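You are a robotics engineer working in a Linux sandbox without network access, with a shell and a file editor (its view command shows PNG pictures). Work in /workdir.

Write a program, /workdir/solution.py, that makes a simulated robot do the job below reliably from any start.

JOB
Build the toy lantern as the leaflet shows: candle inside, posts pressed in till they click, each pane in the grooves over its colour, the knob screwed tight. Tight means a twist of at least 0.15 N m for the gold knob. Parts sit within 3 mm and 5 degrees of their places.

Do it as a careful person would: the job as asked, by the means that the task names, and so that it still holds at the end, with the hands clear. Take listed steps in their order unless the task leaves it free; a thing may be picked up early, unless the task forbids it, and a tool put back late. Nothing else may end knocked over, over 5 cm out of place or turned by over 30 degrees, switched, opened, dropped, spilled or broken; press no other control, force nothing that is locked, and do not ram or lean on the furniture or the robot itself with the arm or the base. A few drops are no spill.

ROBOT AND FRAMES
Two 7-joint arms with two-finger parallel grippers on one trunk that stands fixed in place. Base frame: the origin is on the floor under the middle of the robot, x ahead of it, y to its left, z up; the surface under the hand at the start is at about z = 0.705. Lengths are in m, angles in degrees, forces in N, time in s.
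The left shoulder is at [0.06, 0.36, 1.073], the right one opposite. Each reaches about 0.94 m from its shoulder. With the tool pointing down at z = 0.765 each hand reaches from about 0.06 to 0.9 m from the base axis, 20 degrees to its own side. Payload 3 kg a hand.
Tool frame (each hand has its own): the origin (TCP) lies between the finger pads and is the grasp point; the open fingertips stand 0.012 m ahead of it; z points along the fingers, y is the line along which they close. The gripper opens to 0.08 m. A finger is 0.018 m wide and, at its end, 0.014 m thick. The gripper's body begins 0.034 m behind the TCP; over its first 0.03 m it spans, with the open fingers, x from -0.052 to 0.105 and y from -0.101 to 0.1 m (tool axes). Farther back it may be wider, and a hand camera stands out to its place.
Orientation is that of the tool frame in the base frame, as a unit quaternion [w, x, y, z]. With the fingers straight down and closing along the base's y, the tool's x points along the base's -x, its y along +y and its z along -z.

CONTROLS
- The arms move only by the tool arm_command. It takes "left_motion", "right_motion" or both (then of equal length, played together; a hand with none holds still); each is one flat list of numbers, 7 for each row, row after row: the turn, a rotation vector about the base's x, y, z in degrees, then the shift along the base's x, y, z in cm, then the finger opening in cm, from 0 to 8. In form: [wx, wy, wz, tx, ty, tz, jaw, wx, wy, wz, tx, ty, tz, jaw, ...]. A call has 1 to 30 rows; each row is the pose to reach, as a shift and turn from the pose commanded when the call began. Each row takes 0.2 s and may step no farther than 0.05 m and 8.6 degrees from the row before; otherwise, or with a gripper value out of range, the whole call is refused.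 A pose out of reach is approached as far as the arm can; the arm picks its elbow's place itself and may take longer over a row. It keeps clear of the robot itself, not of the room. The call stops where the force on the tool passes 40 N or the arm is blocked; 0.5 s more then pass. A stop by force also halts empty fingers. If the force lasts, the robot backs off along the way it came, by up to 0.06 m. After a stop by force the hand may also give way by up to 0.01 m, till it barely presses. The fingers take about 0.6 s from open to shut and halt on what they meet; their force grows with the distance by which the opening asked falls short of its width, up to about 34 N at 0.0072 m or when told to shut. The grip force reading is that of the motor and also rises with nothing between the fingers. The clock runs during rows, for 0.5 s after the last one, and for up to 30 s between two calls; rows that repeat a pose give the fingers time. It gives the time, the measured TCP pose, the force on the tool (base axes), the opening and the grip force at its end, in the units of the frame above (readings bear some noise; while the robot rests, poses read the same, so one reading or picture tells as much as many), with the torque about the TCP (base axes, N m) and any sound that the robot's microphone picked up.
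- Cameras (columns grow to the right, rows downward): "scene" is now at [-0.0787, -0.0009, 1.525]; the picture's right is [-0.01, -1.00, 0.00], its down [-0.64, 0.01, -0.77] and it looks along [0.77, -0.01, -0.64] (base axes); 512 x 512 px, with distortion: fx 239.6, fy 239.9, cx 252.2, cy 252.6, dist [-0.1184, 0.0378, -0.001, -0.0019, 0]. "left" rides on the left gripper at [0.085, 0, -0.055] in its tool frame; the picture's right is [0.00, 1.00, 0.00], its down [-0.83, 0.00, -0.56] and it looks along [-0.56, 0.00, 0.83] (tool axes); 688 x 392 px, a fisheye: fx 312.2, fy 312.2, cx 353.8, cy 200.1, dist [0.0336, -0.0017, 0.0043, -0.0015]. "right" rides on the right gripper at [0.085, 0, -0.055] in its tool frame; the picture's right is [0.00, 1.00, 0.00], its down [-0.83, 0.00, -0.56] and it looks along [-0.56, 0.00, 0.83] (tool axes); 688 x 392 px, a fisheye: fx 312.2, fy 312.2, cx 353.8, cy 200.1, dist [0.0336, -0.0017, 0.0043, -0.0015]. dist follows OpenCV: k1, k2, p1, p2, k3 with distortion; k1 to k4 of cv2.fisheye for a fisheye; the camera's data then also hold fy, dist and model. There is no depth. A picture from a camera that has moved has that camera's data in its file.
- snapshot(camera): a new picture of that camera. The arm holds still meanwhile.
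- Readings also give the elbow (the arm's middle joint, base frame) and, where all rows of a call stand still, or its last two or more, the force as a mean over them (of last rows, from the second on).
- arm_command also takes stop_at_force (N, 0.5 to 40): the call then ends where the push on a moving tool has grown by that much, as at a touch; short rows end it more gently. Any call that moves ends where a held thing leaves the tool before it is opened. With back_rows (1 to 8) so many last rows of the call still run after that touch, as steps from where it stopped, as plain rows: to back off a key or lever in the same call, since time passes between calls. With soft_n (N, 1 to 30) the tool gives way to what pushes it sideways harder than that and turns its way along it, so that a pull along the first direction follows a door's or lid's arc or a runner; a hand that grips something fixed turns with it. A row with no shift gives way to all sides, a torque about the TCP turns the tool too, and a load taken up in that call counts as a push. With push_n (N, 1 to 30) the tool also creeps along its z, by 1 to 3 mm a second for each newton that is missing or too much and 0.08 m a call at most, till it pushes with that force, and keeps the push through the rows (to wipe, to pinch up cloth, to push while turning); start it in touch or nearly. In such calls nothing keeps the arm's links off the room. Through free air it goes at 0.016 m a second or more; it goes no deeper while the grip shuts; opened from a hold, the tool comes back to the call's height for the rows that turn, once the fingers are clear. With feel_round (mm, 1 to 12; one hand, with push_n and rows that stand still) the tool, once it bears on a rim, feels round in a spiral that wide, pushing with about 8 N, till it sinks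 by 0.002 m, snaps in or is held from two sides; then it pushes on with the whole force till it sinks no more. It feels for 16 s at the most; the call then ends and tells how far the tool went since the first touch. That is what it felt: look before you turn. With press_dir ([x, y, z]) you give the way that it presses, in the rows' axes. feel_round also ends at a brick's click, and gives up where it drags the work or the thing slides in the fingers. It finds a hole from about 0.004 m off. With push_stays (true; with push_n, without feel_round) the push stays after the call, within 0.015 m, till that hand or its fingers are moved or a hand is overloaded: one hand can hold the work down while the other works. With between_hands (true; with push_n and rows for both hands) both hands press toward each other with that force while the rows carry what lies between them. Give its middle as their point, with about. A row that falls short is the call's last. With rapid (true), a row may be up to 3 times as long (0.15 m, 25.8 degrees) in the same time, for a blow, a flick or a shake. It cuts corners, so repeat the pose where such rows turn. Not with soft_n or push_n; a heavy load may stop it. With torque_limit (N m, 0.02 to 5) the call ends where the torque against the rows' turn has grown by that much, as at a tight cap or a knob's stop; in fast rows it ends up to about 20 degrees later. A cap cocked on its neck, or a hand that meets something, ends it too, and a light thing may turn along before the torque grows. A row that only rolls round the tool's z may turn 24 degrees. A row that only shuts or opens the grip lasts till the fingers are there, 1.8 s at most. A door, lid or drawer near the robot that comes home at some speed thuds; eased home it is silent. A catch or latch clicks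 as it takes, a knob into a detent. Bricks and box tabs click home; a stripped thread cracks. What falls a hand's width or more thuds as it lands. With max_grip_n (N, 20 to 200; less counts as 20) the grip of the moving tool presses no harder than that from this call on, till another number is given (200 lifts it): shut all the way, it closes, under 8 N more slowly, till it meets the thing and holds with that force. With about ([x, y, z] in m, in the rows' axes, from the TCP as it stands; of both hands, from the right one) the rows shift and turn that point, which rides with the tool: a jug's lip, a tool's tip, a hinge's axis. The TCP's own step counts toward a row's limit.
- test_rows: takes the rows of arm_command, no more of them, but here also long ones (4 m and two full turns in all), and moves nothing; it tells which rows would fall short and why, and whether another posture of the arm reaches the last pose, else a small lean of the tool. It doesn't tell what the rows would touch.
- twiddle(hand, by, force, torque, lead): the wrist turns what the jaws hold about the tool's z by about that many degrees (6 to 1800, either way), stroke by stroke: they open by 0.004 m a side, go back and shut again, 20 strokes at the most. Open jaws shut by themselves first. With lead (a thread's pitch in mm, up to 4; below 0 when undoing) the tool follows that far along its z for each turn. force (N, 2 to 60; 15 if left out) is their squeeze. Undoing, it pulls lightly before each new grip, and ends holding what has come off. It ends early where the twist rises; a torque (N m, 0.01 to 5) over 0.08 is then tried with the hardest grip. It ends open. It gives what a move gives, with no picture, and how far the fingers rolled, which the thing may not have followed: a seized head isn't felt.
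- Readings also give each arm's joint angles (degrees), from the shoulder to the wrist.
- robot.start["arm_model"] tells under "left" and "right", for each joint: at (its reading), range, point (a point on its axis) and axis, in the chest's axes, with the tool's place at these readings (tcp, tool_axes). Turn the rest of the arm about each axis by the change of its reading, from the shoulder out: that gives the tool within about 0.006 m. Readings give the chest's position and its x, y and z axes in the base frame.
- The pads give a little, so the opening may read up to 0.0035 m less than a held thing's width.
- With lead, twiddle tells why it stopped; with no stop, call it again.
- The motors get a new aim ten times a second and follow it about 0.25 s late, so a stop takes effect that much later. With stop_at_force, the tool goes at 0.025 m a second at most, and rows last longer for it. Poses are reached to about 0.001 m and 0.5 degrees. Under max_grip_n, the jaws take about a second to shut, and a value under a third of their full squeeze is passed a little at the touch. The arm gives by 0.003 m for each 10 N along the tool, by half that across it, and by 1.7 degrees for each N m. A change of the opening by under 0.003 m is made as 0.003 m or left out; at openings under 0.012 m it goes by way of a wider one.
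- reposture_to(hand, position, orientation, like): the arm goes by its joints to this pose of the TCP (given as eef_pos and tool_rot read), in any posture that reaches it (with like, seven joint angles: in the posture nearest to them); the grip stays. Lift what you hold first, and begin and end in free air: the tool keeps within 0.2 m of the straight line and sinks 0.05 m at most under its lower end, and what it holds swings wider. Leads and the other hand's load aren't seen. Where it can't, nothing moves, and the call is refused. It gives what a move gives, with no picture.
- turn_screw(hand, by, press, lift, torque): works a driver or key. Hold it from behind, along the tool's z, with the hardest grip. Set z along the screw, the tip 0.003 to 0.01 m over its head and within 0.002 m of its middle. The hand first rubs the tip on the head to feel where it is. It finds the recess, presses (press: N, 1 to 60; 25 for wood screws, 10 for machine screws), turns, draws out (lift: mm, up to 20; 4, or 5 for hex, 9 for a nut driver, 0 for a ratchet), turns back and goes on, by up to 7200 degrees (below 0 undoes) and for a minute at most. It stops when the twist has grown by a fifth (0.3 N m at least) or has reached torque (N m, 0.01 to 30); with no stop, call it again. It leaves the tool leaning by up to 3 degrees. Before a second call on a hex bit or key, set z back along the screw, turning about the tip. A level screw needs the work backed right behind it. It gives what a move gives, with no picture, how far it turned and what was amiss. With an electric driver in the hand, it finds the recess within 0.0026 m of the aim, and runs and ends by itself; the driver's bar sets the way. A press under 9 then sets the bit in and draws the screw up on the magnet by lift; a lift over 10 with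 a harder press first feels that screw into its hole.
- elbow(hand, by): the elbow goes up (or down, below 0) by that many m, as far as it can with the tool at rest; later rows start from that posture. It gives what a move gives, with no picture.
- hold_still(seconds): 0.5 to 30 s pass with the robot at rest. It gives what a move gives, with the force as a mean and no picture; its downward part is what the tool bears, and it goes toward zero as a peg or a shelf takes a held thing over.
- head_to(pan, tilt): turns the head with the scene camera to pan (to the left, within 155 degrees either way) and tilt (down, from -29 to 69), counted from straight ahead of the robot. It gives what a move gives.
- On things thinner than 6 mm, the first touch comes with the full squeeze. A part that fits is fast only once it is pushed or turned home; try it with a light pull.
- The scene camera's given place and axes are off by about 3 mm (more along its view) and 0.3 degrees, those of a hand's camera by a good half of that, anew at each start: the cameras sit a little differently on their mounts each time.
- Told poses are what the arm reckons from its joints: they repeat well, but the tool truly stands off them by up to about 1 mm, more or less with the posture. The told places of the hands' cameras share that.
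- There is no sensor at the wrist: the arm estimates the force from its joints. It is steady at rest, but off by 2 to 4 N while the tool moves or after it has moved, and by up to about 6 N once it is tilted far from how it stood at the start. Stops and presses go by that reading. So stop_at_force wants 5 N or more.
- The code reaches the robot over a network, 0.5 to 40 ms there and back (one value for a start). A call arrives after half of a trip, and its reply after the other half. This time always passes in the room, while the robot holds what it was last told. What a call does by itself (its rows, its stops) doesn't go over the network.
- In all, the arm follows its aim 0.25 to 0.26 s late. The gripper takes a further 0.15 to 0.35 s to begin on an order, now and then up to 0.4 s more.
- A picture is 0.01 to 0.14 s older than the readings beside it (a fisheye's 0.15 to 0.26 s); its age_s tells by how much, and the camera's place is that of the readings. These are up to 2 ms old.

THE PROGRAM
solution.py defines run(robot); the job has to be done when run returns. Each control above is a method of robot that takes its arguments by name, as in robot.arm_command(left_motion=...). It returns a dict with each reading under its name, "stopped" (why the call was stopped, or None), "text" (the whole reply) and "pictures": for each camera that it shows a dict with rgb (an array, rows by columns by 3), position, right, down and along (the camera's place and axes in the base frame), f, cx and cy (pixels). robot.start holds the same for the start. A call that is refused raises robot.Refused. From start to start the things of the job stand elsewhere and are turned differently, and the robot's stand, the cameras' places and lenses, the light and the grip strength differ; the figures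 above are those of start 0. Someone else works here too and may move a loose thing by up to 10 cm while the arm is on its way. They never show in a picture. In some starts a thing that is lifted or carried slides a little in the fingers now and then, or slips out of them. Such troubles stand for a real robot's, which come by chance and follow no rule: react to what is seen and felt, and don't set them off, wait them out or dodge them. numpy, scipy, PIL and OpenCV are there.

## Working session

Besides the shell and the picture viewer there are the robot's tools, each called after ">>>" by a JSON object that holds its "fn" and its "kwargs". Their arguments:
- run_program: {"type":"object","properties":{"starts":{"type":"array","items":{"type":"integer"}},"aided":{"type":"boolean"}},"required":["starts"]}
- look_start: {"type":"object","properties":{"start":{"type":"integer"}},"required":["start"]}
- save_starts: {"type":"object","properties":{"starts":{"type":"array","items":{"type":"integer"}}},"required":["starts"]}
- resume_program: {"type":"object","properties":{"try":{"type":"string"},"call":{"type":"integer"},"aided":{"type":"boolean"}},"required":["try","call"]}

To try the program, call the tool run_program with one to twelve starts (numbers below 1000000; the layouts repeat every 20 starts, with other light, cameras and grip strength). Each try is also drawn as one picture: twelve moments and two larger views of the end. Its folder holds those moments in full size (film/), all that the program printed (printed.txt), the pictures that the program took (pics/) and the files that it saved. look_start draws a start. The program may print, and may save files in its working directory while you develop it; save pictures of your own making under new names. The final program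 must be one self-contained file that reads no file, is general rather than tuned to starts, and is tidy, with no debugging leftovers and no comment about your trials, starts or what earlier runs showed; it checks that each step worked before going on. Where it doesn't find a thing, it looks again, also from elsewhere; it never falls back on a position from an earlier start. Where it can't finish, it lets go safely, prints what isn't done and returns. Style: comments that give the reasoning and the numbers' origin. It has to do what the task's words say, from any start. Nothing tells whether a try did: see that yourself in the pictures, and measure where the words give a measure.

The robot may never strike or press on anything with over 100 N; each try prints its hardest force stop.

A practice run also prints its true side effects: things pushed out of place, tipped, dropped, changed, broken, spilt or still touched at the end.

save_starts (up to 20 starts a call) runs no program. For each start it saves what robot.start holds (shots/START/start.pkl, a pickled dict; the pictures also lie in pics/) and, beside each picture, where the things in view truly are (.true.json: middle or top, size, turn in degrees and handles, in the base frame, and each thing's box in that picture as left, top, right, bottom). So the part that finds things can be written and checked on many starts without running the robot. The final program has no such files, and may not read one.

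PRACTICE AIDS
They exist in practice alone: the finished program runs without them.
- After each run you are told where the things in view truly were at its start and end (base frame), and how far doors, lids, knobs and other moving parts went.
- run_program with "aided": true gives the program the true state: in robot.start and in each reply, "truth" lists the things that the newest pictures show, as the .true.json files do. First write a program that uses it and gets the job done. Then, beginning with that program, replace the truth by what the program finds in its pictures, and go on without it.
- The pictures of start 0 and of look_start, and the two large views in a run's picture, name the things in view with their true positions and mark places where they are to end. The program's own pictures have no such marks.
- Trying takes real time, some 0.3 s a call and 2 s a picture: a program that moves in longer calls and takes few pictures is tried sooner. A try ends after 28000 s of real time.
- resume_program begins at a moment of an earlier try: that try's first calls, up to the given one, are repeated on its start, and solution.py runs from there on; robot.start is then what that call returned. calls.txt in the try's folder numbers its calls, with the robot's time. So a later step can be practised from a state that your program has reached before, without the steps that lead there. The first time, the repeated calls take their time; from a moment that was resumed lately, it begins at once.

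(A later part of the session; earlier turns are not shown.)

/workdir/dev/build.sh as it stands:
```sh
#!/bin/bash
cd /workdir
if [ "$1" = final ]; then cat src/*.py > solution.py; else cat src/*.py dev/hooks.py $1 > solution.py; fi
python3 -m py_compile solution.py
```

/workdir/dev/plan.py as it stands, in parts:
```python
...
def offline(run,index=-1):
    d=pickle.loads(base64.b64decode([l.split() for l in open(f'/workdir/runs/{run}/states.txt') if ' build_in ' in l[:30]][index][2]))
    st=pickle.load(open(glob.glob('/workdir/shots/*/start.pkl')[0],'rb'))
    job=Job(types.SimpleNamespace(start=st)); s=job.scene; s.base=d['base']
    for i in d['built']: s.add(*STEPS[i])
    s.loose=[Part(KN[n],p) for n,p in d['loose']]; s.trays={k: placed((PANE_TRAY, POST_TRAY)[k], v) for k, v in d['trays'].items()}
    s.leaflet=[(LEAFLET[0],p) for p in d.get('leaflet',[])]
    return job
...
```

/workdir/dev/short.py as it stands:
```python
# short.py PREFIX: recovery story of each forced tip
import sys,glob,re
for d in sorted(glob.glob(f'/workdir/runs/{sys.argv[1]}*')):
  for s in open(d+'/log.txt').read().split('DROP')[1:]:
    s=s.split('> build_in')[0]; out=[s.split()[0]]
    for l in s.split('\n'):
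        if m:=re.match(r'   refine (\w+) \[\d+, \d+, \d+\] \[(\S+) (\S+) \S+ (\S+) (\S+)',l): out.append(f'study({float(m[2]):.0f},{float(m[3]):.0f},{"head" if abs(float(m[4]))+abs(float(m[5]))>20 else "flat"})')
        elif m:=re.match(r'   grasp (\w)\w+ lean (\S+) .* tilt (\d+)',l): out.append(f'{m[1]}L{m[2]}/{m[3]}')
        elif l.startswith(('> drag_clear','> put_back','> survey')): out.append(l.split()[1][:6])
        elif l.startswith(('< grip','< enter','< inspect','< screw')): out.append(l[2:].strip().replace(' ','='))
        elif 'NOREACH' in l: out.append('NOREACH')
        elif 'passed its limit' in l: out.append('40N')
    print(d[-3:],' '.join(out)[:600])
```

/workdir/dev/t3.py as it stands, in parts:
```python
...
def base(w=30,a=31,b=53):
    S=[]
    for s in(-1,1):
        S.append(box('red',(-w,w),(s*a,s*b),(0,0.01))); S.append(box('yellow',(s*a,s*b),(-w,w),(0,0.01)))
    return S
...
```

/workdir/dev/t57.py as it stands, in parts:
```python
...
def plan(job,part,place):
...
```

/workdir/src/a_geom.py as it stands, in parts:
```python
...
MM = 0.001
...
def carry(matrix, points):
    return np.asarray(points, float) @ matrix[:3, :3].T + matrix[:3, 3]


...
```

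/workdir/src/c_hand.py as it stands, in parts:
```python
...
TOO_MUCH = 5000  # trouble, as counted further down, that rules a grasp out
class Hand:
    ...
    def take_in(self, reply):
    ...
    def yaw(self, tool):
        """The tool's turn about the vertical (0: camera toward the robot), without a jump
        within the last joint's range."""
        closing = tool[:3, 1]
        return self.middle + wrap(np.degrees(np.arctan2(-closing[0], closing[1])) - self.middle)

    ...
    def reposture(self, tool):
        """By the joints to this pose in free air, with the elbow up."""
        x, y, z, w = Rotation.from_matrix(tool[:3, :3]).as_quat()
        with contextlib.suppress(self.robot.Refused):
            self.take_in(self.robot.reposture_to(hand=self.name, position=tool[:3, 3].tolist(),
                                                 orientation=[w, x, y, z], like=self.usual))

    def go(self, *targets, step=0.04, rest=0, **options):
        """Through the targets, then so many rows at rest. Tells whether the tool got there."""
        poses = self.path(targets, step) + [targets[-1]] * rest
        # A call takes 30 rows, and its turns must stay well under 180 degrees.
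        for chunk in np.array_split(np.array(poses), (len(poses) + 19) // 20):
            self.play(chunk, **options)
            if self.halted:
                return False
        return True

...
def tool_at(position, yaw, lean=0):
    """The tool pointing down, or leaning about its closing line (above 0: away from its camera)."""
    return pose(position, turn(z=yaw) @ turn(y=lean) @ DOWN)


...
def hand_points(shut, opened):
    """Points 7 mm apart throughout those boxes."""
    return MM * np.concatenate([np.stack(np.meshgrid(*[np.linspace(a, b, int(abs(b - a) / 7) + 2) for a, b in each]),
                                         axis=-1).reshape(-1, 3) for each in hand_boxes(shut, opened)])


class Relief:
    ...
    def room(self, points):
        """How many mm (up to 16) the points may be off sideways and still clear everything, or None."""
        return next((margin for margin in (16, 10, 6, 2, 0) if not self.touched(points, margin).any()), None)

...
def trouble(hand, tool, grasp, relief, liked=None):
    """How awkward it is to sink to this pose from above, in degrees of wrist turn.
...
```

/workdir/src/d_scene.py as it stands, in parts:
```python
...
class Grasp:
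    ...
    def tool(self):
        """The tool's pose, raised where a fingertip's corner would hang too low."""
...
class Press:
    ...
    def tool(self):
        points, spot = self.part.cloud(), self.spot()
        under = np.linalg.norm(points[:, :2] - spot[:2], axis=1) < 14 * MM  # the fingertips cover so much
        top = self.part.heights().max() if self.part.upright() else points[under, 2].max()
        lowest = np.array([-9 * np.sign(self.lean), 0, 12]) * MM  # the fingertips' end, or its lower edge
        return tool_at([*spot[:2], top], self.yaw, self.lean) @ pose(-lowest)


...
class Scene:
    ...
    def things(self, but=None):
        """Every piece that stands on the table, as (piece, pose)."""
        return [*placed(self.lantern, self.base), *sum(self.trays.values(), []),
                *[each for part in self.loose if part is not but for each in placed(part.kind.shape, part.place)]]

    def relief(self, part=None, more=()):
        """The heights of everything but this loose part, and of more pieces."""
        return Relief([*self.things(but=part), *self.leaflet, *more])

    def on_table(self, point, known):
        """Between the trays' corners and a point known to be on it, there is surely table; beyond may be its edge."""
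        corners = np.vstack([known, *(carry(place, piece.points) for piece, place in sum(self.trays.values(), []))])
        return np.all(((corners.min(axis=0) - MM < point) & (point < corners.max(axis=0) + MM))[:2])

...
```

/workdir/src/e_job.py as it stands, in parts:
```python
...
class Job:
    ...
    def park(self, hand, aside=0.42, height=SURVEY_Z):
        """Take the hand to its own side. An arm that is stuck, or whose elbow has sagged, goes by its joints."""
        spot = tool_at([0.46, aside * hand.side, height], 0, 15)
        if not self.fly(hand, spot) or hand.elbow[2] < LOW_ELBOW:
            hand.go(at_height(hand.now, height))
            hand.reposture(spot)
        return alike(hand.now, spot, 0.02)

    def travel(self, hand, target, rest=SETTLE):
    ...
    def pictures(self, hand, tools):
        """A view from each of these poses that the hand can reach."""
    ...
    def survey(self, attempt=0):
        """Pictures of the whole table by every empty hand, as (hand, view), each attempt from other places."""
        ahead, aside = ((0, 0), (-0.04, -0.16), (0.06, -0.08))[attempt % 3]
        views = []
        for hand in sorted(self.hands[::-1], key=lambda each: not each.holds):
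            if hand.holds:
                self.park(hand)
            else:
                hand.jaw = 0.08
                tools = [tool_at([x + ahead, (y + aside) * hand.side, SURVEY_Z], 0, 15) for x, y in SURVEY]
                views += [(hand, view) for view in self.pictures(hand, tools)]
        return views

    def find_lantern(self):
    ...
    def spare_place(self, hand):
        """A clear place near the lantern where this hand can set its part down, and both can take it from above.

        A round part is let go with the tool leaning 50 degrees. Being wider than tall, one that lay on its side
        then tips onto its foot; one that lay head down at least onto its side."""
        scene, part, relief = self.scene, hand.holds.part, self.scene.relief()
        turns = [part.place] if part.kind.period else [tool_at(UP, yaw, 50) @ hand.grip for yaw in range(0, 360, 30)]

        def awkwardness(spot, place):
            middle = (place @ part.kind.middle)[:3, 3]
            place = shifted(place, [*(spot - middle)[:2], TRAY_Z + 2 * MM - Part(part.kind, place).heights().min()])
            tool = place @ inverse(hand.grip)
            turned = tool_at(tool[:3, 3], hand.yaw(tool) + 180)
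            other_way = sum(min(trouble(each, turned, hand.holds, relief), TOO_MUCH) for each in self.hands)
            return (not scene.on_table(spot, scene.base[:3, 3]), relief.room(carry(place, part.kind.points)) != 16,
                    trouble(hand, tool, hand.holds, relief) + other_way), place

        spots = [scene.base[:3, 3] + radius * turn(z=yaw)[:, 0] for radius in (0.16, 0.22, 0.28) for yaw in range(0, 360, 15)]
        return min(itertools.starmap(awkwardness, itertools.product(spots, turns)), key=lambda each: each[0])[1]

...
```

```bash
cd /workdir; python3 - <<'EOF'
import re
p='src/c_hand.py'; s=open(p).read()
s=s.replace('''    def go(self, *targets, step=0.04, rest=0, **options):''','''    def raise_elbow(self):
        """The elbow stays where a leaning grasp has swung it, and the forearm would then sweep low over the table."""
        if self.elbow[2] < 1.33:  # at its highest it is at 1.40 m, an upper arm's length over the shoulder
            with contextlib.suppress(self.robot.Refused):
                self.take_in(self.robot.elbow(hand=self.name, by=0.3))

    def go(self, *targets, step=0.04, rest=0, **options):''')
open(p,'w').write(s)
p='src/e_job.py'; s=open(p).read()
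s=s.replace('''            hand.reposture(spot)
        return alike''','''            hand.reposture(spot)
        hand.raise_elbow()
        return alike''')
s=s.replace('''                views += [(hand, view) for view in self.pictures(hand, tools)]
''','''                views += [(hand, view) for view in self.pictures(hand, tools)]
                hand.raise_elbow()
''')
old=s[s.index("            turned = tool_at(tool[:3, 3], hand.yaw(tool) + 180)"):s.index("        spots = [scene.base[:3, 3] + radius")]
new='''            turned = tool_at(tool[:3, 3], hand.yaw(tool) + 180 if part.kind.period else 0)
            other_way = sum(min(trouble(each, turned, hand.holds, relief), TOO_MUCH) for each in self.hands)
            # The wrist too stays over the known part of the table: beyond it stand other things.
            outside = sum(not scene.on_table(point, scene.base[:3, 3]) for point in (spot, spot, carry(tool, -0.21 * UP)))
            return (outside, relief.room(carry(place, part.kind.points)) != 16,
                    trouble(hand, tool, hand.holds, relief) + other_way), place

'''
s=s.replace(old,new)
open(p,'w').write(s)
EOF
grep -n "def spare_place" -A24 src/e_job.py; dev/build.sh dev/none.py; cat dev/plan.py; python3 dev/t65.py
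```

```text
366:    def spare_place(self, hand):
367-        """A clear place near the lantern where this hand can set its part down, and both can take it from above.
368-
369-        A round part is let go with the tool leaning 50 degrees. Being wider than tall, one that lay on its side
370-        then tips onto its foot; one that lay head down at least onto its side."""
371-        scene, part, relief = self.scene, hand.holds.part, self.scene.relief()
372-        turns = [part.place] if part.kind.period else [tool_at(UP, yaw, 50) @ hand.grip for yaw in range(0, 360, 30)]
373-
374-        def awkwardness(spot, place):
375-            middle = (place @ part.kind.middle)[:3, 3]
376-            place = shifted(place, [*(spot - middle)[:2], TRAY_Z + 2 * MM - Part(part.kind, place).heights().min()])
377-            tool = place @ inverse(hand.grip)
378-            turned = tool_at(tool[:3, 3], hand.yaw(tool) + 180 if part.kind.period else 0)
379-            other_way = sum(min(trouble(each, turned, hand.holds, relief), TOO_MUCH) for each in self.hands)
380-            # The wrist too stays over the known part of the table: beyond it stand other things.
381-            outside = sum(not scene.on_table(point, scene.base[:3, 3]) for point in (spot, spot, carry(tool, -0.21 * UP)))
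382-            return (outside, relief.room(carry(place, part.kind.points)) != 16,
383-                    trouble(hand, tool, hand.holds, relief) + other_way), place
384-
385-        spots = [scene.base[:3, 3] + radius * turn(z=yaw)[:, 0] for radius in (0.16, 0.22, 0.28) for yaw in range(0, 360, 15)]
386-        return min(itertools.starmap(awkwardness, itertools.product(spots, turns)), key=lambda each: each[0])[1]
387-
388-    def put_back(self, hand):
389-        """Set the part down where it was taken, or at its spare place, so that it can be taken anew."""
390-        part = hand.holds.part
# exec this: offline Job from a run's saved state
exec(open('/workdir/dev/vis.py').read())
import base64,types
KN={k.name:k for k in (CANDLE, POST, RED_PANE, YELLOW_PANE, ROOF, BEAD, ROUND_ROOF, KNOB)}
def offline(run,index=-1):
    d=pickle.loads(base64.b64decode([l.split() for l in open(f'/workdir/runs/{run}/states.txt') if ' build_in ' in l[:30]][index][2]))
    st=pickle.load(open(glob.glob('/workdir/shots/*/start.pkl')[0],'rb'))
    job=Job(types.SimpleNamespace(start=st)); s=job.scene; s.base=d['base']
    for i in d['built']: s.add(*STEPS[i])
    s.loose=[Part(KN[n],p) for n,p in d['loose']]; s.trays={k: placed((PANE_TRAY, POST_TRAY)[k], v) for k, v in d['trays'].items()}
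    s.leaflet=[(LEAFLET[0],p) for p in d.get('leaflet',[])]
    return job
def lying(kind,x,y,z,yaw):
    "pose as logged by p6 for a part on its side (origin, yaw)"
    return pose(np.array([x,y,z])*MM,turn(z=yaw)@turn(x=90))
067_start619 candle 90 left lean 90 pick tilt 0 trouble 193 0.9s -> spare [533.  29. 724.] tilt 40 tool z 735 yaw -30 trouble 630 2.1s
067_start619 candle 90 left lean 90 pick tilt 30 trouble 392 1.0s -> spare [533.  29. 724.] tilt 40 tool z 744 yaw -30 trouble 630 2.0s
067_start619 candle 132 left lean 120 pick tilt 12 trouble 178 0.2s -> spare [537.  27. 729.] tilt 70 tool z 734 yaw -30 trouble 630 2.1s
067_start624 candle 90 left lean 105 pick tilt 21 trouble 733 1.0s -> spare [518.   6. 727.] tilt 55 tool z 741 yaw -30 trouble 630 2.1s
067_start624 candle 90 left lean 90 pick tilt 15 trouble 186 1.0s -> spare [510. -34. 724.] tilt 40 tool z 738 yaw -30 trouble 630 2.2s
067_start624 candle 132 left lean 120 pick tilt 17 trouble 683 0.2s -> spare [514. -36. 729.] tilt 70 tool z 734 yaw -30 trouble 630 2.2s
067_start616 candle 90 right lean 55 pick tilt 38 trouble 1970 1.0s
067_start616 candle 90 left lean 105 pick tilt 33 trouble 976 1.0s -> spare [387. 145. 727.] tilt 55 tool z 749 yaw -30 trouble 630 1.9s
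067_start616 candle 132 no grasp
057_start560 knob 90 left lean 60 pick tilt 30 trouble 402 0.5s
057_start560 knob 90 left lean 90 pick tilt 0 trouble 26 0.5s -> spare [441.  47. 720.] tilt 40 tool z 729 yaw -60 trouble 660 2.1s
057_start560 knob 121 left lean 120 pick tilt 1 trouble 54 0.2s -> spare [443.  44. 724.] tilt 70 tool z 729 yaw -60 trouble 660 2.1s
057_start567 knob 90 right lean 90 pick tilt 0 trouble 13 0.5s -> spare [418. 122. 720.] tilt 40 tool z 729 yaw 30 trouble 630 2.0s
057_start567 knob 90 right lean 60 pick tilt 30 trouble 408 0.5s
057_start567 knob 121 no grasp
```

```bash
cd /workdir; python3 - <<'EOF'
p='src/e_job.py'; s=open(p).read()
old=s[s.index("            # The wrist too stays over"):s.index("        spots = [scene.base[:3, 3] + radius")]
new='''            strays = not scene.on_table(carry(tool, -0.21 * UP), scene.base[:3, 3])  # the wrist, to where toys stand
            return (not scene.on_table(spot, scene.base[:3, 3]), relief.room(carry(place, part.kind.points)) != 16,
                    trouble(hand, tool, hand.holds, relief) + other_way + 1000 * strays), place

'''
s=s.replace(old,new)
open(p,'w').write(s)
EOF
dev/build.sh dev/none.py; python3 dev/t65.py | cut -c1-150; dev/build.sh dev/e15.py; awk 'length>130{print FILENAME": "FNR": "length}' src/*.py
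```

```text
067_start619 candle 90 left lean 90 pick tilt 0 trouble 193 0.9s -> spare [533.  29. 724.] tilt 40 tool z 735 yaw -30 trouble 630 2.0s
067_start619 candle 90 left lean 90 pick tilt 30 trouble 392 1.0s -> spare [533.  29. 724.] tilt 40 tool z 744 yaw -30 trouble 630 1.9s
067_start619 candle 132 left lean 120 pick tilt 12 trouble 178 0.2s -> spare [537.  27. 729.] tilt 70 tool z 734 yaw -30 trouble 630 2.0s
067_start624 candle 90 left lean 105 pick tilt 21 trouble 733 1.0s -> spare [518.   6. 727.] tilt 55 tool z 741 yaw -30 trouble 630 1.9s
067_start624 candle 90 left lean 90 pick tilt 15 trouble 186 0.9s -> spare [510. -34. 724.] tilt 40 tool z 738 yaw -30 trouble 630 1.9s
067_start624 candle 132 left lean 120 pick tilt 17 trouble 683 0.2s -> spare [514. -36. 729.] tilt 70 tool z 734 yaw -30 trouble 630 2.0s
067_start616 candle 90 right lean 55 pick tilt 38 trouble 1970 0.9s
067_start616 candle 90 left lean 105 pick tilt 33 trouble 976 0.9s -> spare [387. 145. 727.] tilt 55 tool z 749 yaw -30 trouble 630 1.8s
067_start616 candle 132 no grasp
057_start560 knob 90 left lean 60 pick tilt 30 trouble 402 0.5s
057_start560 knob 90 left lean 90 pick tilt 0 trouble 26 0.5s -> spare [441.  47. 720.] tilt 40 tool z 729 yaw -60 trouble 660 1.9s
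057_start560 knob 121 left lean 120 pick tilt 1 trouble 54 0.2s -> spare [443.  44. 724.] tilt 70 tool z 729 yaw -60 trouble 660 1.9s
057_start567 knob 90 right lean 90 pick tilt 0 trouble 13 0.5s -> spare [418. 122. 720.] tilt 40 tool z 729 yaw 30 trouble 630 2.0s
057_start567 knob 90 right lean 60 pick tilt 30 trouble 408 0.5s
057_start567 knob 121 no grasp
```

>>> {"fn": "run_program", "kwargs": {"starts": [609,623,633,634,635,636], "aided": true}}

```text
start 609: the program ran to its end; ended at 119 s after 76 calls; force stops 2, the hardest at 40 N; side effects: none; picture: runs/071_start609/film.png
truly, at the start (base frame, m): lantern base middle [0.49, 0.024, 0.72], turned 158.0 degrees; toy candle middle [0.366, 0.077, 0.729], turned -43.0 degrees; red picture pane middle [0.581, -0.201, 0.759], turned -91.0 degrees; yellow picture pane middle [0.521, -0.2, 0.759], turned -91.0 degrees; yellow picture pane middle [0.401, -0.198, 0.759], turned -91.0 degrees; red picture pane middle [0.461, -0.199, 0.759], turned -91.0 degrees; square lantern roof middle [0.432, -0.341, 0.758], turned -91.0 degrees; green lantern bead middle [0.344, 0.188, 0.713], turned -86.0 degrees; round lantern roof middle [0.552, -0.388, 0.724], turned 0.0 degrees; lantern post middle [0.555, 0.38, 0.774], turned -90.0 degrees; lantern post middle [0.555, 0.32, 0.774], turned -90.0 degrees; lantern post middle [0.555, 0.26, 0.774], turned -90.0 degrees; lantern post middle [0.555, 0.2, 0.774], turned -90.0 degrees; gold knob middle [0.4, 0.261, 0.721], turned 132.0 degrees; lantern leaflet middle [0.762, 0.169, 0.838], turned -85.0 degrees; tray of lantern posts middle [0.495, 0.29, 0.715], turned -90.0 degrees
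truly, at the end (base frame, m): lantern base middle [0.49, 0.024, 0.72], turned 158.0 degrees; toy candle middle [0.366, 0.077, 0.729], turned -42.0 degrees; red picture pane middle [0.581, -0.201, 0.759], turned -91.0 degrees; yellow picture pane middle [0.521, -0.2, 0.759], turned -91.0 degrees; yellow picture pane middle [0.401, -0.198, 0.759], turned -91.0 degrees; red picture pane middle [0.461, -0.199, 0.759], turned -91.0 degrees; square lantern roof middle [0.432, -0.341, 0.758], turned -91.0 degrees; green lantern bead middle [0.344, 0.188, 0.713], turned -86.0 degrees; round lantern roof middle [0.552, -0.388, 0.724], turned 0.0 degrees; lantern post middle [0.555, 0.38, 0.774], turned -90.0 degrees; lantern post middle [0.555, 0.32, 0.774], turned -90.0 degrees; lantern post middle [0.555, 0.26, 0.774], turned -90.0 degrees; lantern post middle [0.555, 0.2, 0.774], turned -90.0 degrees; gold knob middle [0.4, 0.261, 0.721], turned 132.0 degrees; tray of lantern posts middle [0.495, 0.29, 0.715], turned -90.0 degrees; tray of lantern panes middle [0.489, -0.28, 0.716], turned -91.0 degrees
truly, parts that move: left birch drawer slides from 0 (shut) to 304 (open) mm: 0 at the start, 0 to 0 on the way, 0 at the end
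Not finished: the left arm can't get to where it is needed. Not built in: candle, post, post, post, post, red pane, red pane, yellow pane, yellow pane, square roof, bead, round roof, knob.
The candle is set down again.

start 623: the program ran to its end; ended at 1037 s after 668 calls; force stops 0; side effects: none; picture: runs/071_start623/film.png
truly, at the start (base frame, m): lantern base middle [0.503, 0.067, 0.72], turned -175.0 degrees; toy candle middle [0.49, 0.554, 0.729], turned 132.0 degrees; red picture pane middle [0.532, -0.16, 0.759], turned -90.0 degrees; yellow picture pane middle [0.472, -0.16, 0.759], turned -90.0 degrees; yellow picture pane middle [0.352, -0.16, 0.759], turned -90.0 degrees; red picture pane middle [0.412, -0.16, 0.759], turned -90.0 degrees; square lantern roof middle [0.384, -0.302, 0.758], turned -90.0 degrees; green lantern bead middle [0.319, 0.538, 0.713], turned 21.0 degrees; round lantern roof middle [0.52, -0.295, 0.724], turned -90.0 degrees; lantern post middle [0.505, 0.43, 0.774], turned -90.0 degrees; lantern post middle [0.505, 0.37, 0.774], turned -90.0 degrees; lantern post middle [0.505, 0.31, 0.774], turned -90.0 degrees; lantern post middle [0.505, 0.25, 0.774], turned -90.0 degrees; gold knob middle [0.286, 0.226, 0.716], turned 52.0 degrees; shape sorter lid middle [0.813, -0.265, 0.794], turned to -0.0 degrees (shut 0.0, open 115.0); blue cylinder block middle [0.658, -0.243, 0.724], turned -73.0 degrees
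truly, at the end (base frame, m): lantern base middle [0.506, 0.061, 0.72], turned -174.0 degrees; yellow picture pane middle [0.465, 0.056, 0.778], turned -84.0 degrees; red picture pane middle [0.511, 0.019, 0.778], turned -174.0 degrees; square lantern roof middle [0.506, 0.06, 0.878], turned -84.0 degrees; green lantern bead middle [0.506, 0.061, 0.879], turned 27.0 degrees; round lantern roof middle [0.506, 0.061, 0.901], turned -85.0 degrees; lantern post middle [0.469, 0.015, 0.777], turned 6.0 degrees; lantern post middle [0.553, 0.024, 0.777], turned 6.0 degrees; lantern post middle [0.46, 0.098, 0.777], turned -84.0 degrees; gold knob middle [0.506, 0.06, 0.926], turned 87.0 degrees; tray of lantern posts middle [0.445, 0.34, 0.715], turned -90.0 degrees; glockenspiel mallet middle [0.562, -0.52, 0.713], turned -90.0 degrees; green hexagon block middle [0.658, -0.349, 0.724], turned -39.0 degrees; tray of lantern panes middle [0.44, -0.24, 0.716], turned -90.0 degrees; toy glockenspiel middle [0.65, -0.52, 0.718], turned -90.0 degrees; yellow triangle block middle [0.685, -0.293, 0.724], turned -56.0 degrees
truly, parts that move: shape sorter lid turns from 0 (shut) to 115 (open) degrees: -0 at the start, -0 to -0 on the way, -0 at the end; left birch drawer slides from 0 (shut) to 304 (open) mm: 0 at the start, 0 to 0 on the way, 0 at the end; top grey drawer slides from 0 (shut) to 296 (open) mm: 0 at the start, 0 to 0 on the way, 0 at the end; middle birch drawer slides from 0 (shut) to 304 (open) mm: 0 at the start, 0 to 0 on the way, 0 at the end
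The candle slipped out of the fingers.
The candle is not seen in its place: looking for it.
Looking for the bead again.
The knob slipped out of the fingers.
The knob is not seen in its place: looking for it.
The lantern is built and its knob is tight.

start 633: the program ran to its end; ended at 1034 s after 680 calls; force stops 0; side effects: none; picture: runs/071_start633/film.png
truly, at the start (base frame, m): lantern base middle [0.706, -0.01, 0.72], turned 65.0 degrees; toy candle middle [0.474, 0.184, 0.729], turned -95.0 degrees; red picture pane middle [0.732, -0.21, 0.759], turned -90.0 degrees; yellow picture pane middle [0.672, -0.21, 0.759], turned -90.0 degrees; yellow picture pane middle [0.552, -0.21, 0.759], turned -90.0 degrees; red picture pane middle [0.612, -0.21, 0.759], turned -90.0 degrees; square lantern roof middle [0.584, -0.352, 0.758], turned -90.0 degrees; green lantern bead middle [0.638, 0.219, 0.718], turned -48.0 degrees; round lantern roof middle [0.72, -0.345, 0.724], turned -90.0 degrees; lantern post middle [0.705, 0.38, 0.774], turned -90.0 degrees; lantern post middle [0.705, 0.32, 0.774], turned -90.0 degrees; lantern post middle [0.705, 0.26, 0.774], turned -90.0 degrees; lantern post middle [0.705, 0.2, 0.774], turned -90.0 degrees; gold knob middle [0.502, 0.004, 0.716], turned 107.0 degrees; tray of lantern panes middle [0.64, -0.29, 0.716], turned -90.0 degrees; tray of lantern posts middle [0.645, 0.29, 0.715], turned -90.0 degrees
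truly, at the end (base frame, m): lantern base middle [0.707, -0.007, 0.72], turned 62.0 degrees; yellow picture pane middle [0.687, -0.043, 0.778], turned 152.0 degrees; red picture pane middle [0.67, 0.013, 0.778], turned -118.0 degrees; square lantern roof middle [0.707, -0.006, 0.878], turned -28.0 degrees; green lantern bead middle [0.708, -0.006, 0.879], turned -57.0 degrees; round lantern roof middle [0.708, -0.006, 0.901], turned -88.0 degrees; lantern post middle [0.725, -0.063, 0.777], turned -28.0 degrees; lantern post middle [0.69, 0.05, 0.777], turned -27.0 degrees; lantern post middle [0.65, -0.024, 0.777], turned -118.0 degrees; gold knob middle [0.707, -0.006, 0.926], turned 44.0 degrees; tray of lantern panes middle [0.64, -0.29, 0.716], turned -90.0 degrees; tray of lantern posts middle [0.645, 0.29, 0.715], turned -90.0 degrees
truly, parts that move: left birch drawer slides from 0 (shut) to 304 (open) mm: 0 at the start, 0 to 0 on the way, 0 at the end; top grey drawer slides from 0 (shut) to 296 (open) mm: 0 at the start, 0 to 0 on the way, 0 at the end; middle birch drawer slides from 0 (shut) to 304 (open) mm: 0 at the start, 0 to 0 on the way, 0 at the end
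The candle slipped out of the fingers.
The candle is not seen in its place: looking for it.
Looking for the candle again.
The candle is set down again.
Looking for the candle again.
The knob slipped out of the fingers.
The knob is not seen in its place: looking for it.
The lantern is built and its knob is tight.

start 634: the program ran to its end; ended at 958 s after 643 calls; force stops 0; side effects: none; picture: runs/071_start634/film.png
truly, at the start (base frame, m): lantern base middle [0.619, -0.115, 0.72], turned 138.0 degrees; toy candle middle [0.476, -0.083, 0.729], turned 37.0 degrees; red picture pane middle [0.632, -0.31, 0.759], turned -90.0 degrees; yellow picture pane middle [0.572, -0.31, 0.759], turned -90.0 degrees; yellow picture pane middle [0.452, -0.31, 0.759], turned -90.0 degrees; red picture pane middle [0.512, -0.31, 0.759], turned -90.0 degrees; square lantern roof middle [0.484, -0.452, 0.758], turned -90.0 degrees; green lantern bead middle [0.433, 0.206, 0.718], turned 100.0 degrees; round lantern roof middle [0.62, -0.445, 0.724], turned -90.0 degrees; lantern post middle [0.613, 0.243, 0.774], turned -96.0 degrees; lantern post middle [0.607, 0.183, 0.774], turned -96.0 degrees; lantern post middle [0.601, 0.124, 0.774], turned -96.0 degrees; lantern post middle [0.594, 0.064, 0.774], turned -96.0 degrees; gold knob middle [0.539, 0.254, 0.721], turned -40.0 degrees; tray of lantern posts middle [0.544, 0.16, 0.715], turned -96.0 degrees; tray of lantern panes middle [0.54, -0.39, 0.716], turned -90.0 degrees
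truly, at the end (base frame, m): lantern base middle [0.62, -0.116, 0.72], turned 123.0 degrees; yellow picture pane middle [0.642, -0.152, 0.778], turned -147.0 degrees; yellow picture pane middle [0.597, -0.081, 0.778], turned -147.0 degrees; red picture pane middle [0.585, -0.139, 0.778], turned 123.0 degrees; square lantern roof middle [0.62, -0.116, 0.878], turned -57.0 degrees; round lantern roof middle [0.62, -0.116, 0.901], turned -104.0 degrees; lantern post middle [0.562, -0.104, 0.777], turned -57.0 degrees; lantern post middle [0.633, -0.058, 0.777], turned -148.0 degrees; lantern post middle [0.678, -0.129, 0.777], turned -147.0 degrees; lantern post middle [0.607, -0.174, 0.777], turned -147.0 degrees; gold knob middle [0.62, -0.116, 0.926], turned 138.0 degrees; tray of lantern panes middle [0.539, -0.39, 0.716], turned -90.0 degrees; tray of lantern posts middle [0.544, 0.16, 0.715], turned -96.0 degrees; blue cylinder block middle [0.758, -0.393, 0.724], turned -73.0 degrees; green hexagon block middle [0.758, -0.499, 0.724], turned -39.0 degrees; yellow triangle block middle [0.785, -0.443, 0.724], turned -56.0 degrees
truly, parts that move: left birch drawer slides from 0 (shut) to 304 (open) mm: 0 at the start, 0 to 0 on the way, 0 at the end; top grey drawer slides from 0 (shut) to 296 (open) mm: 0 at the start, 0 to 0 on the way, 0 at the end; middle birch drawer slides from 0 (shut) to 304 (open) mm: 0 at the start, 0 to 0 on the way, 0 at the end
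The candle slipped out of the fingers.
The candle is not seen in its place: looking for it.
The knob slipped out of the fingers.
The knob is not seen in its place: looking for it.
The lantern is built and its knob is tight.

start 635: the program ran to its end; ended at 900 s after 601 calls; force stops 0; side effects: none; picture: runs/071_start635/film.png
truly, at the start (base frame, m): lantern base middle [0.505, -0.109, 0.72], turned -35.0 degrees; toy candle middle [0.349, -0.131, 0.729], turned -10.0 degrees; red picture pane middle [0.582, -0.31, 0.759], turned -90.0 degrees; yellow picture pane middle [0.522, -0.31, 0.759], turned -90.0 degrees; yellow picture pane middle [0.402, -0.31, 0.759], turned -90.0 degrees; red picture pane middle [0.462, -0.31, 0.759], turned -90.0 degrees; square lantern roof middle [0.434, -0.452, 0.758], turned -90.0 degrees; green lantern bead middle [0.373, 0.369, 0.713], turned 128.0 degrees; round lantern roof middle [0.57, -0.445, 0.724], turned -90.0 degrees; lantern post middle [0.542, 0.256, 0.774], turned -86.0 degrees; lantern post middle [0.546, 0.197, 0.774], turned -86.0 degrees; lantern post middle [0.551, 0.137, 0.774], turned -86.0 degrees; lantern post middle [0.555, 0.077, 0.774], turned -86.0 degrees; gold knob middle [0.408, 0.185, 0.721], turned -20.0 degrees; tray of lantern posts middle [0.489, 0.163, 0.715], turned -86.0 degrees; tray of lantern panes middle [0.49, -0.39, 0.716], turned -90.0 degrees
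truly, at the end (base frame, m): lantern base middle [0.511, -0.11, 0.72], turned -38.0 degrees; yellow picture pane middle [0.479, -0.084, 0.778], turned -128.0 degrees; red picture pane middle [0.485, -0.142, 0.778], turned 142.0 degrees; square lantern roof middle [0.512, -0.109, 0.878], turned -38.0 degrees; round lantern roof middle [0.512, -0.11, 0.901], turned -82.0 degrees; lantern post middle [0.452, -0.117, 0.777], turned -39.0 degrees; lantern post middle [0.518, -0.169, 0.777], turned -39.0 degrees; lantern post middle [0.57, -0.103, 0.777], turned -38.0 degrees; lantern post middle [0.504, -0.051, 0.777], turned -128.0 degrees; gold knob middle [0.512, -0.109, 0.926], turned 76.0 degrees; tray of lantern panes middle [0.49, -0.39, 0.716], turned -90.0 degrees; blue cylinder block middle [0.708, -0.393, 0.724], turned -73.0 degrees; green hexagon block middle [0.708, -0.499, 0.724], turned -39.0 degrees; yellow triangle block middle [0.735, -0.443, 0.724], turned -56.0 degrees; tray of lantern posts middle [0.489, 0.163, 0.715], turned -86.0 degrees; blue stacking ring middle [0.685, -0.27, 0.714], turned -90.0 degrees
truly, parts that move: shape sorter lid turns from 0 (shut) to 115 (open) degrees: -0 at the start, -0 to -0 on the way, -0 at the end; left birch drawer slides from 0 (shut) to 304 (open) mm: 0 at the start, 0 to 0 on the way, 0 at the end; top grey drawer slides from 0 (shut) to 296 (open) mm: 0 at the start, 0 to 0 on the way, 0 at the end; middle birch drawer slides from 0 (shut) to 304 (open) mm: 0 at the start, 0 to 0 on the way, 0 at the end
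The candle slipped out of the fingers.
The candle is not seen in its place: looking for it.
The knob slipped out of the fingers.
The knob is not seen in its place: looking for it.
The lantern is built and its knob is tight.

start 636: the program ran to its end; ended at 928 s after 620 calls; force stops 0; side effects: none; picture: runs/071_start636/film.png
truly, at the start (base frame, m): lantern base middle [0.489, 0.038, 0.72], turned 100.0 degrees; toy candle middle [0.427, 0.42, 0.734], turned -61.0 degrees; red picture pane middle [0.532, -0.16, 0.759], turned -90.0 degrees; yellow picture pane middle [0.472, -0.16, 0.759], turned -90.0 degrees; yellow picture pane middle [0.352, -0.16, 0.759], turned -90.0 degrees; red picture pane middle [0.412, -0.16, 0.759], turned -90.0 degrees; square lantern roof middle [0.384, -0.302, 0.758], turned -90.0 degrees; green lantern bead middle [0.329, 0.441, 0.718], turned 60.0 degrees; round lantern roof middle [0.503, -0.317, 0.724], turned 88.0 degrees; lantern post middle [0.505, 0.43, 0.774], turned -90.0 degrees; lantern post middle [0.505, 0.37, 0.774], turned -90.0 degrees; lantern post middle [0.505, 0.31, 0.774], turned -90.0 degrees; lantern post middle [0.505, 0.25, 0.774], turned -90.0 degrees; gold knob middle [0.339, 0.071, 0.716], turned -163.0 degrees; lantern leaflet middle [0.746, 0.26, 0.838], turned -95.0 degrees; tray of lantern posts middle [0.445, 0.34, 0.715], turned -90.0 degrees
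truly, at the end (base frame, m): lantern base middle [0.49, 0.039, 0.72], turned 101.0 degrees; yellow picture pane middle [0.498, -0.003, 0.778], turned -169.0 degrees; red picture pane middle [0.449, 0.031, 0.778], turned -79.0 degrees; square lantern roof middle [0.49, 0.039, 0.878], turned -78.0 degrees; green lantern bead middle [0.49, 0.039, 0.879], turned 41.0 degrees; round lantern roof middle [0.49, 0.039, 0.901], turned 89.0 degrees; lantern post middle [0.441, 0.072, 0.777], turned 11.0 degrees; lantern post middle [0.457, -0.011, 0.777], turned 11.0 degrees; lantern post middle [0.54, 0.005, 0.777], turned 11.0 degrees; gold knob middle [0.49, 0.039, 0.926], turned 7.0 degrees; tray of lantern posts middle [0.445, 0.34, 0.715], turned -90.0 degrees; glockenspiel mallet middle [0.562, -0.52, 0.713], turned -90.0 degrees; green hexagon block middle [0.658, -0.349, 0.724], turned -39.0 degrees; tray of lantern panes middle [0.441, -0.24, 0.716], turned -90.0 degrees; toy glockenspiel middle [0.65, -0.52, 0.718], turned -90.0 degrees; yellow triangle block middle [0.685, -0.293, 0.724], turned -56.0 degrees
truly, parts that move: shape sorter lid turns from 0 (shut) to 115 (open) degrees: -0 at the start, -0 to -0 on the way, -0 at the end; left birch drawer slides from 0 (shut) to 304 (open) mm: 0 at the start, 0 to 0 on the way, 0 at the end; top grey drawer slides from 0 (shut) to 296 (open) mm: 0 at the start, 0 to 0 on the way, 0 at the end; middle birch drawer slides from 0 (shut) to 304 (open) mm: 0 at the start, 0 to 0 on the way, 0 at the end
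Looking for the candle again.
The candle slipped out of the fingers.
The candle is not seen in its place: looking for it.
The knob slipped out of the fingers.
The knob is not seen in its place: looking for it.
The lantern is built and its knob is tight.
```

```bash
cd /workdir; tail -32 runs/071_start609/log.txt | cut -c1-330; python3 dev/short.py 071; python3 dev/t31.py 071 | tail -12
```

```text
   grasp left lean 0 h 0.022 tool [364.6 77.6 727.2 0.0 0.0 -25.0] tilt 0
> sight left candle
    c48 t76 l [364.3 77.4 879.5 -0.2 0.1 -60.0] F 1.4 1.8 -1.4 Tz 0.06 w 53.9    G 0.1 E 139 J 10 -1 33 154 2 27 -18
   refine candle [15] [366.2 76.4 704.8 0.0 0.0 0.0] d [1.7 -1.1 -0.4 0.0 0.0 0.0] 0.99
   fit sight [15] [366.3 76.4 704.6 0.0 0.0 0.0] d [0.0 -0.1 -0.2 0.0 0.0 0.0] 1.00
    c51 t78 l [366.1 75.7 879.8 -0.2 -0.1 -24.7] F 0.0 1.7 -0.8 Tz 0.0 w 53.9    G 0.1 E 139 J 10 -1 33 153 1 27 17
    c52 t81 l [365.6 75.8 819.6 0.1 0.1 -25.2] F -1.3 2.8 0.5 Tz -0.03 w 53.9    G 0.0 E 137 J 13 12 26 152 -17 18 30
    c53 t84 l [367.0 76.9 779.9 -0.2 0.2 -24.8] F -0.1 2.2 -0.6 Tz -0.03 w 53.9    G 0.0 E 134 J 17 20 19 150 -29 13 39
   refine candle [15, 16] [366.2 76.8 705.1 0.0 0.0 0.0] d [-0.0 0.4 0.3 0.0 0.0 0.0] 0.97
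   fit sight [16] [366.2 76.9 705.1 0.0 0.0 0.0] d [0.0 0.1 0.0 0.0 0.0 0.0] 0.98
< sight True 
> grip left candle
    c55 t85 l [365.5 76.2 774.2 -0.2 -0.4 -25.2] F 0.0 3.9 -0.9 Tz 0.04 w 53.9    G 0.1 E 134 J 19 21 17 150 -31 12 40
    c56 t87 l [366.7 76.8 727.5 0.4 0.1 -25.2] F 0.0 1.3 -1.4 Tz -0.03 w 53.9    G 0.1 E 131 J 27 29 8 146 -37 7 46
    c57 t89 l [366.7 76.7 727.5 0.4 0.1 -25.2] F 0.0 1.2 -1.4 Tz -0.03 w 35.4    G 20.9 E 131 J 27 29 8 146 -37 7 46
< grip True 
> lift left 
    c58 t90 l [366.7 76.8 751.4 0.4 0.1 -25.2] F 0.6 1.8 -0.6 Tz -0.09 w 35.4   T[1, 1, -2] tilt 0 G 20.6 E 133 J 23 25 13 148 -34 10 43
    c61 t94 l [398.9 169.0 897.0 25.4 32.3 -37.8] F -0.3 1.1 -1.2 Tz 0.01 w 35.4   T[1, 0, -2] tilt 41 G 20.8 E 136 J 3 15 29 128 -10 80 2
    c62 t96 l [414.4 208.2 791.7 39.9 40.7 -42.6] F -3.0 1.5 2.7 Tz -0.2 w 35.4 row 8 (left hand): the force on the tool passed its limit at 40 N (the readings are from after the stop)  T[1, 0, -1] tilt 57 G 21.0 E 127 J 6 39 24 116 -24 88 4
    c64 t99 l [459.8 421.0 1020.1 -0.2 15.6 -0.2] F -0.8 0.6 -1.4 Tz -0.03 w 35.4   T[1, 0, -2] tilt 15 G 21.0 E 140 J -17 -12 9 138 0 70 -9
    c66 t102 l [413.4 206.7 793.7 40.4 41.4 -42.9] F -2.6 1.2 -0.8 Tz -0.26 w 35.4 row 16 (left hand): the force on the tool passed its limit at 40 N (the readings are from after the stop)  T[1, 0, -1] tilt 58 G 20.8 E 127 J 7 39 24 115 -24 89 4
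> clear_away
> put_back left
    c68 t107 l [366.3 77.4 778.2 0.0 0.7 -25.4] F 0.2 3.2 1.2 Tz 0.0 w 35.4   T[1, 0, -2] tilt 0 G 20.7 E 134 J 15 20 21 150 -30 14 39
    c69 t109 l [366.9 76.4 727.3 0.1 0.3 -25.0] F -1.7 4.4 5.2 Tz 0.0 w 35.4   T[1, 0, -2] tilt 0 G 20.9 E 131 J 26 30 9 146 -38 7 46
> let_go left
    c70 t111 l [366.7 76.3 727.3 0.1 0.3 -25.0] F -0.4 3.3 1.0 Tz 0.02 w 40.3    G 0.1 E 131 J 26 30 9 146 -38 7 46
    c71 t112 l [366.7 76.3 727.3 0.1 0.3 -25.0] F -0.3 3.3 1.0 Tz 0.01 w 53.4    G 0.0 E 131 J 26 30 9 146 -38 7 46
    c72 t115 l [367.3 76.4 773.6 0.1 0.3 -24.8] F -0.5 2.4 -0.9 Tz 0.04 w 53.4    G 0.0 E 134 J 18 21 19 149 -30 13 40
    c74 t118 l [459.3 420.0 1020.7 0.1 14.9 0.0] F -2.2 -0.7 -0.1 Tz 0.02 w 53.4    G 0.1 E 140 J -18 -13 10 138 0 69 -8
    c76 t119 r [460.0 -418.9 1020.9 0.1 15.1 0.3] F -0.1 -0.9 -0.9 Tz -0.1 w 80.0    G 0.0 E 140 J -9 -12 2 138 -2 70 -7
623 candle survey study(376,428,flat) rL60/30 grip=True enter=False NOREACH enter=True inspect=0.7
623 knob survey lL15/15 grip=True enter=True inspect=8.1 grip=True screw=True inspect=0.7
633 candle survey study(548,202,flat) lL90/15 grip=False survey study(614,267,flat) lL75/21 grip=True put_ba survey lL0/0 grip=True enter=True inspect=0.9
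633 knob survey lL0/0 grip=True enter=False screw=True inspect=-0.2
634 candle survey study(539,58,flat) lL55/38 grip=True enter=True inspect=-0.4
634 knob survey lL0/0 grip=True enter=False enter=True screw=True inspect=0.2
635 candle survey study(501,62,flat) lL-45/45 grip=True enter=True inspect=0.2
635 knob survey lL0/0 grip=True enter=True screw=True inspect=0.4
636 candle survey study(398,392,flat) lL-45/45 grip=True enter=True inspect=0.3
636 knob survey lL0/0 grip=True enter=False screw=True inspect=-0.1
071_start623 final rel 2173 -25/-37/-1/0.0 -25/-38/-4/0.3 -10/-22/13/-0.4 -8/-21/22/-0.4 -6/-19/22/-0.4 -4/-17/26/-0.4 -2/-15/26/-0.5 0/-13/32/-0.5 1/-11/36/-0.5 3/-9/32/-0.5 5/-7/34/-0.5 7/-5/36/-0.5 9/-4/32/-0.6 11/-3/18/-0.7 13/-4/27/-0.7 15/-4/21/-0.7 17/-4/21/-0.7 19/-4/20/-0.7 21/-4/14/-0.7
071_start633 final rel 2169 -25/-38/-4/0.0 -11/-23/-4/-0.1 3/-9/22/-0.2 5/-8/26/-0.8 7/-7/32/-0.9 9/-5/28/-0.9 11/-3/32/-1.0 13/-2/24/-1.0 15/-1/28/-1.0 17/-1/28/-1.0 19/-1/31/-1.0 21/-1/36/-1.1 23/-1/31/-1.1 25/-1/26/-1.1 27/-1/28/-1.1 29/0/20/-1.1 31/0/36/-1.1 33/0/38/-1.1
071_start634 final rel 2415 -26/-295/4/0.0 -11/-280/3/-0.6 3/-265/-2/-0.9 18/-250/0/-1.0 33/-235/9/-0.9 48/-220/0/-1.6 48/-220/-7/-1.2 63/-205/-4/0.3 79/-189/-4/0.2 94/-174/-1/-0.1 108/-160/3/-0.3 124/-144/6/-0.3 138/-129/12/-0.4 140/-127/4/-0.4 156/-112/-2/-0.5 170/-97/-1/-0.6 186/-82/-5/-0.8 200/-67/-1/-0.9 216/-52/22/-0.9
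071_start635 final rel 2171 -24/-40/2/0.0 -9/-26/-15/-0.3 4/-13/8/-0.9 7/-12/27/-1.0 8/-10/15/-1.0 10/-9/19/-1.0 12/-7/42/-1.0 14/-6/16/-1.1 16/-5/14/-1.1 18/-4/24/-1.1 20/-2/30/-1.1 22/-1/43/-1.1 24/0/21/-1.1 26/0/13/-1.2 28/0/23/-1.2 30/0/30/-1.2 32/0/24/-1.2 35/0/15/-1.3
071_start636 final rel 2173 -25/-37/8/0.0 -10/-22/5/-0.2 3/-9/24/-0.3 6/-7/20/-0.4 7/-6/22/-0.4 9/-5/25/-0.4 11/-3/25/-0.4 14/-3/32/-0.4 16/-2/38/-0.4 17/-1/36/-0.4 19/-1/36/-0.4 22/0/32/-0.5 23/0/16/-0.5 26/0/16/-0.5 28/0/28/-0.5 30/0/16/-0.5 32/0/15/-0.5 34/0/24/-0.4
```

View /workdir/runs/071_start609/film.png

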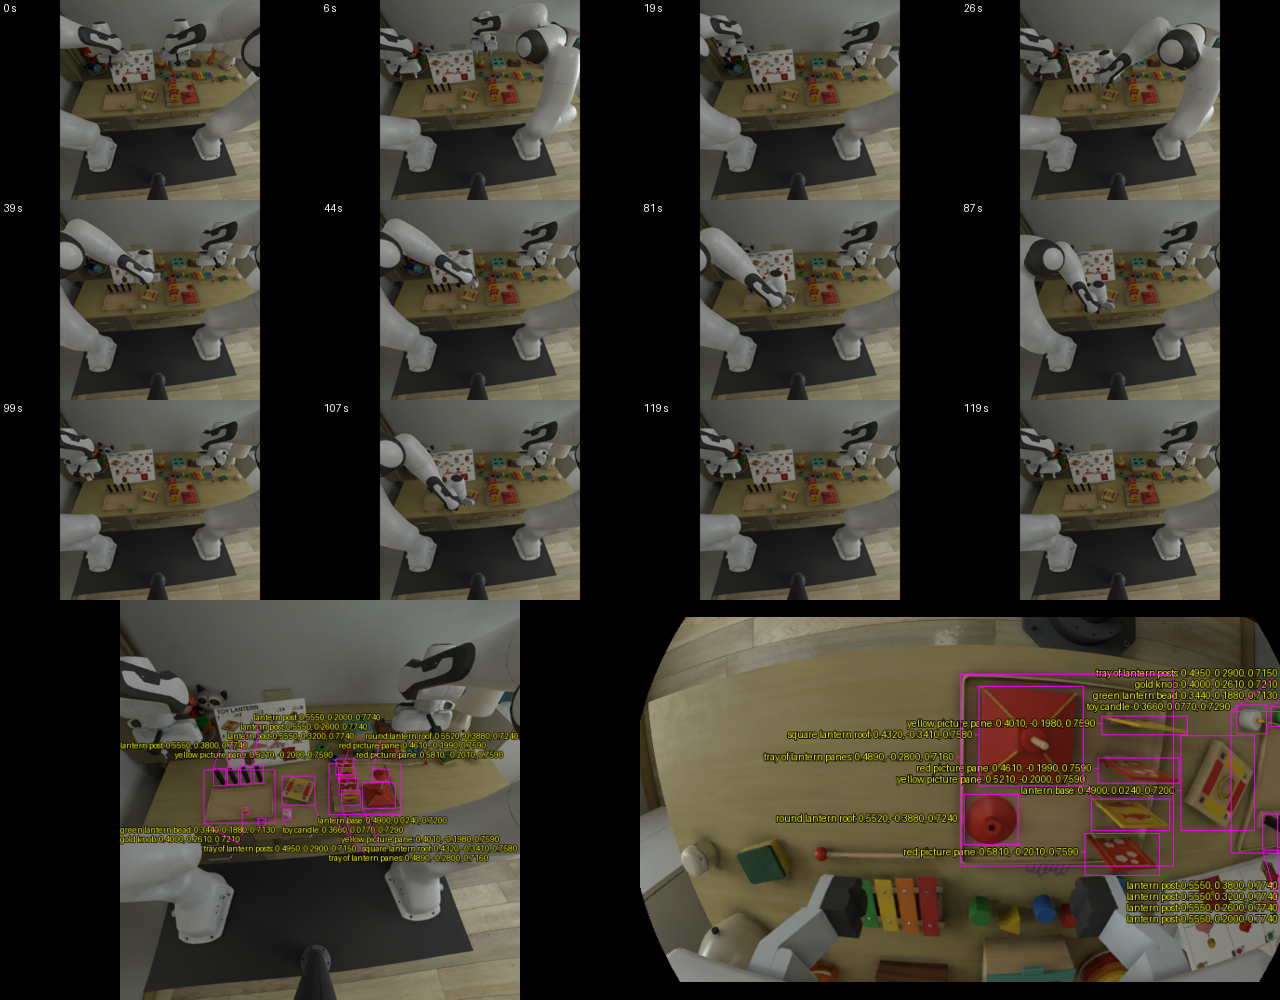

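```bash
cd /workdir; cat dev/t66.py; cat > dev/t67.py <<'EOF'
exec(open('/workdir/dev/plan.py').read())
job=offline('071_start609'); s=job.scene
rel=s.relief([p for p in s.loose if p.kind is CANDLE][0])
for P,r,yaw in (((414.4,208.2,791.7),(39.9,40.7),-42.6),((413.4,206.7,793.7),(40.4,41.4),-42.9)):
    tool=tool_at(np.array(P)*MM,yaw,np.hypot(*r))
    for back in (-70,-80,-90,-100,-110,-115):
        pts=MM*np.stack(np.meshgrid(np.linspace(-32,32,10),np.linspace(-102,102,31),np.linspace(back,-34,14)),-1).reshape(-1,3)
        print(back, rel.room(carry(tool,pts)), end=' | ')
    print('whole', rel.room(carry(tool,hand_points(.036,.054))), len(hand_points(.036,.054)))
EOF
dev/build.sh dev/none.py; python3 dev/t67.py; grep -n "self.hand\b" -B2 -A6 src/a_geom.py | head -60; grep -n "def fingers" -A14 src/*.py
```

```text
import os,sys
exec(open('/workdir/dev/plan.py').read().replace("open('/workdir/dev/vis.py').read()","open('/workdir/dev/vis.py').read().replace('/workdir/src/',os.environ.get('SRC','/workdir/src')+'/')"))
import time
t0=time.time()
for d in sorted(glob.glob('/workdir/runs/05[78]_*')):
    run=os.path.basename(d); n=sum(' build_in ' in l[:30] for l in open(d+'/states.txt')); out=[]
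    for i in range(n):
        job=offline(run,i); kind,place=job.scene.next_step(); parts=[p for p in job.scene.loose if p.kind is kind]
        h,g=job.choose_grasp(parts,place)
        out.append(f'{h.name[0]}{h.yaw(g.tool()):.0f}/{g.lean}/{job.scene.relief(g.part).room(carry(g.tool(),hand_points(g.width,g.opening)))}' if g else 'NONE')
    print(run[-3:],*out,flush=True)
print(round(time.time()-t0),'s')
-70 16 | -80 10 | -90 2 | -100 None | -110 None | -115 None | whole 16 6988
-70 16 | -80 10 | -90 2 | -100 None | -110 None | -115 None | whole 16 6988
153-        self.set_mount(mount)
154-        self.tool = self.told @ inverse(TOLD_MOUNT)
155:        self.hand = [(piece, self.tool) for piece in fingers(opening)]
156-        # The gripper's grey body fills the two lower corners of every picture: dividing by it
157-        # takes out exposure and colour cast.
158-        rgb = picture["rgb"].astype(np.float32) + 2
159-        grey = np.median(np.concatenate([rgb[-14:-2, 30:70], rgb[-14:-2, -58:-28]], 1), (0, 1))
160-        self.rgb = cv2.GaussianBlur(rgb / grey.astype(np.float32), (0, 0), 0.6)
161-        self.rgb *= self.tint()
--
221-        """Which points are hidden by the hand or other pieces, or lie before their own colour."""
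222-        result = np.zeros(len(points), bool)
223:        for piece, place in [*self.hand, *others]:
224-            back = inverse(place)
225-            same = piece.colour == colour or (colour == "pane" and piece.colour == "red")
226-            result |= piece.blocks(carry(back, self.eye), carry(back, points), 0.5 * MM, same)
227-        return result
228-
229-
src/a_geom.py:127:def fingers(opening):
src/a_geom.py-128-    """The gripper's body, drawn generously, and both fingers in the tool frame, as things that hide the view."""
src/a_geom.py-129-    pieces = [box("hand", (-52, 45), (-101, 101), (-64, -34))]
src/a_geom.py-130-    for side in (-1, 1):
src/a_geom.py-131-        y = opening / MM / 2
src/a_geom.py-132-        pieces.append(box("hand", (-10, 10), (side * (y - 1), side * (y + 15)), (-12, 12.5)))
src/a_geom.py-133-        pieces.append(Piece("hand", [(x, side * (y + dy), z) for x in (-12, 12) for dy, z in
src/a_geom.py-134-                                     ((5, -8), (16, -2), (22, -36), (48, -36), (42, -20))]))
src/a_geom.py-135-    return pieces
src/a_geom.py-136-
src/a_geom.py-137-
src/a_geom.py-138-# ---------------------------------------------------------------- pictures
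src/a_geom.py-139-
src/a_geom.py-140-def ramp(value, low, high):
src/a_geom.py-141-    return np.clip((value - low) / (high - low), 0, 1)
```

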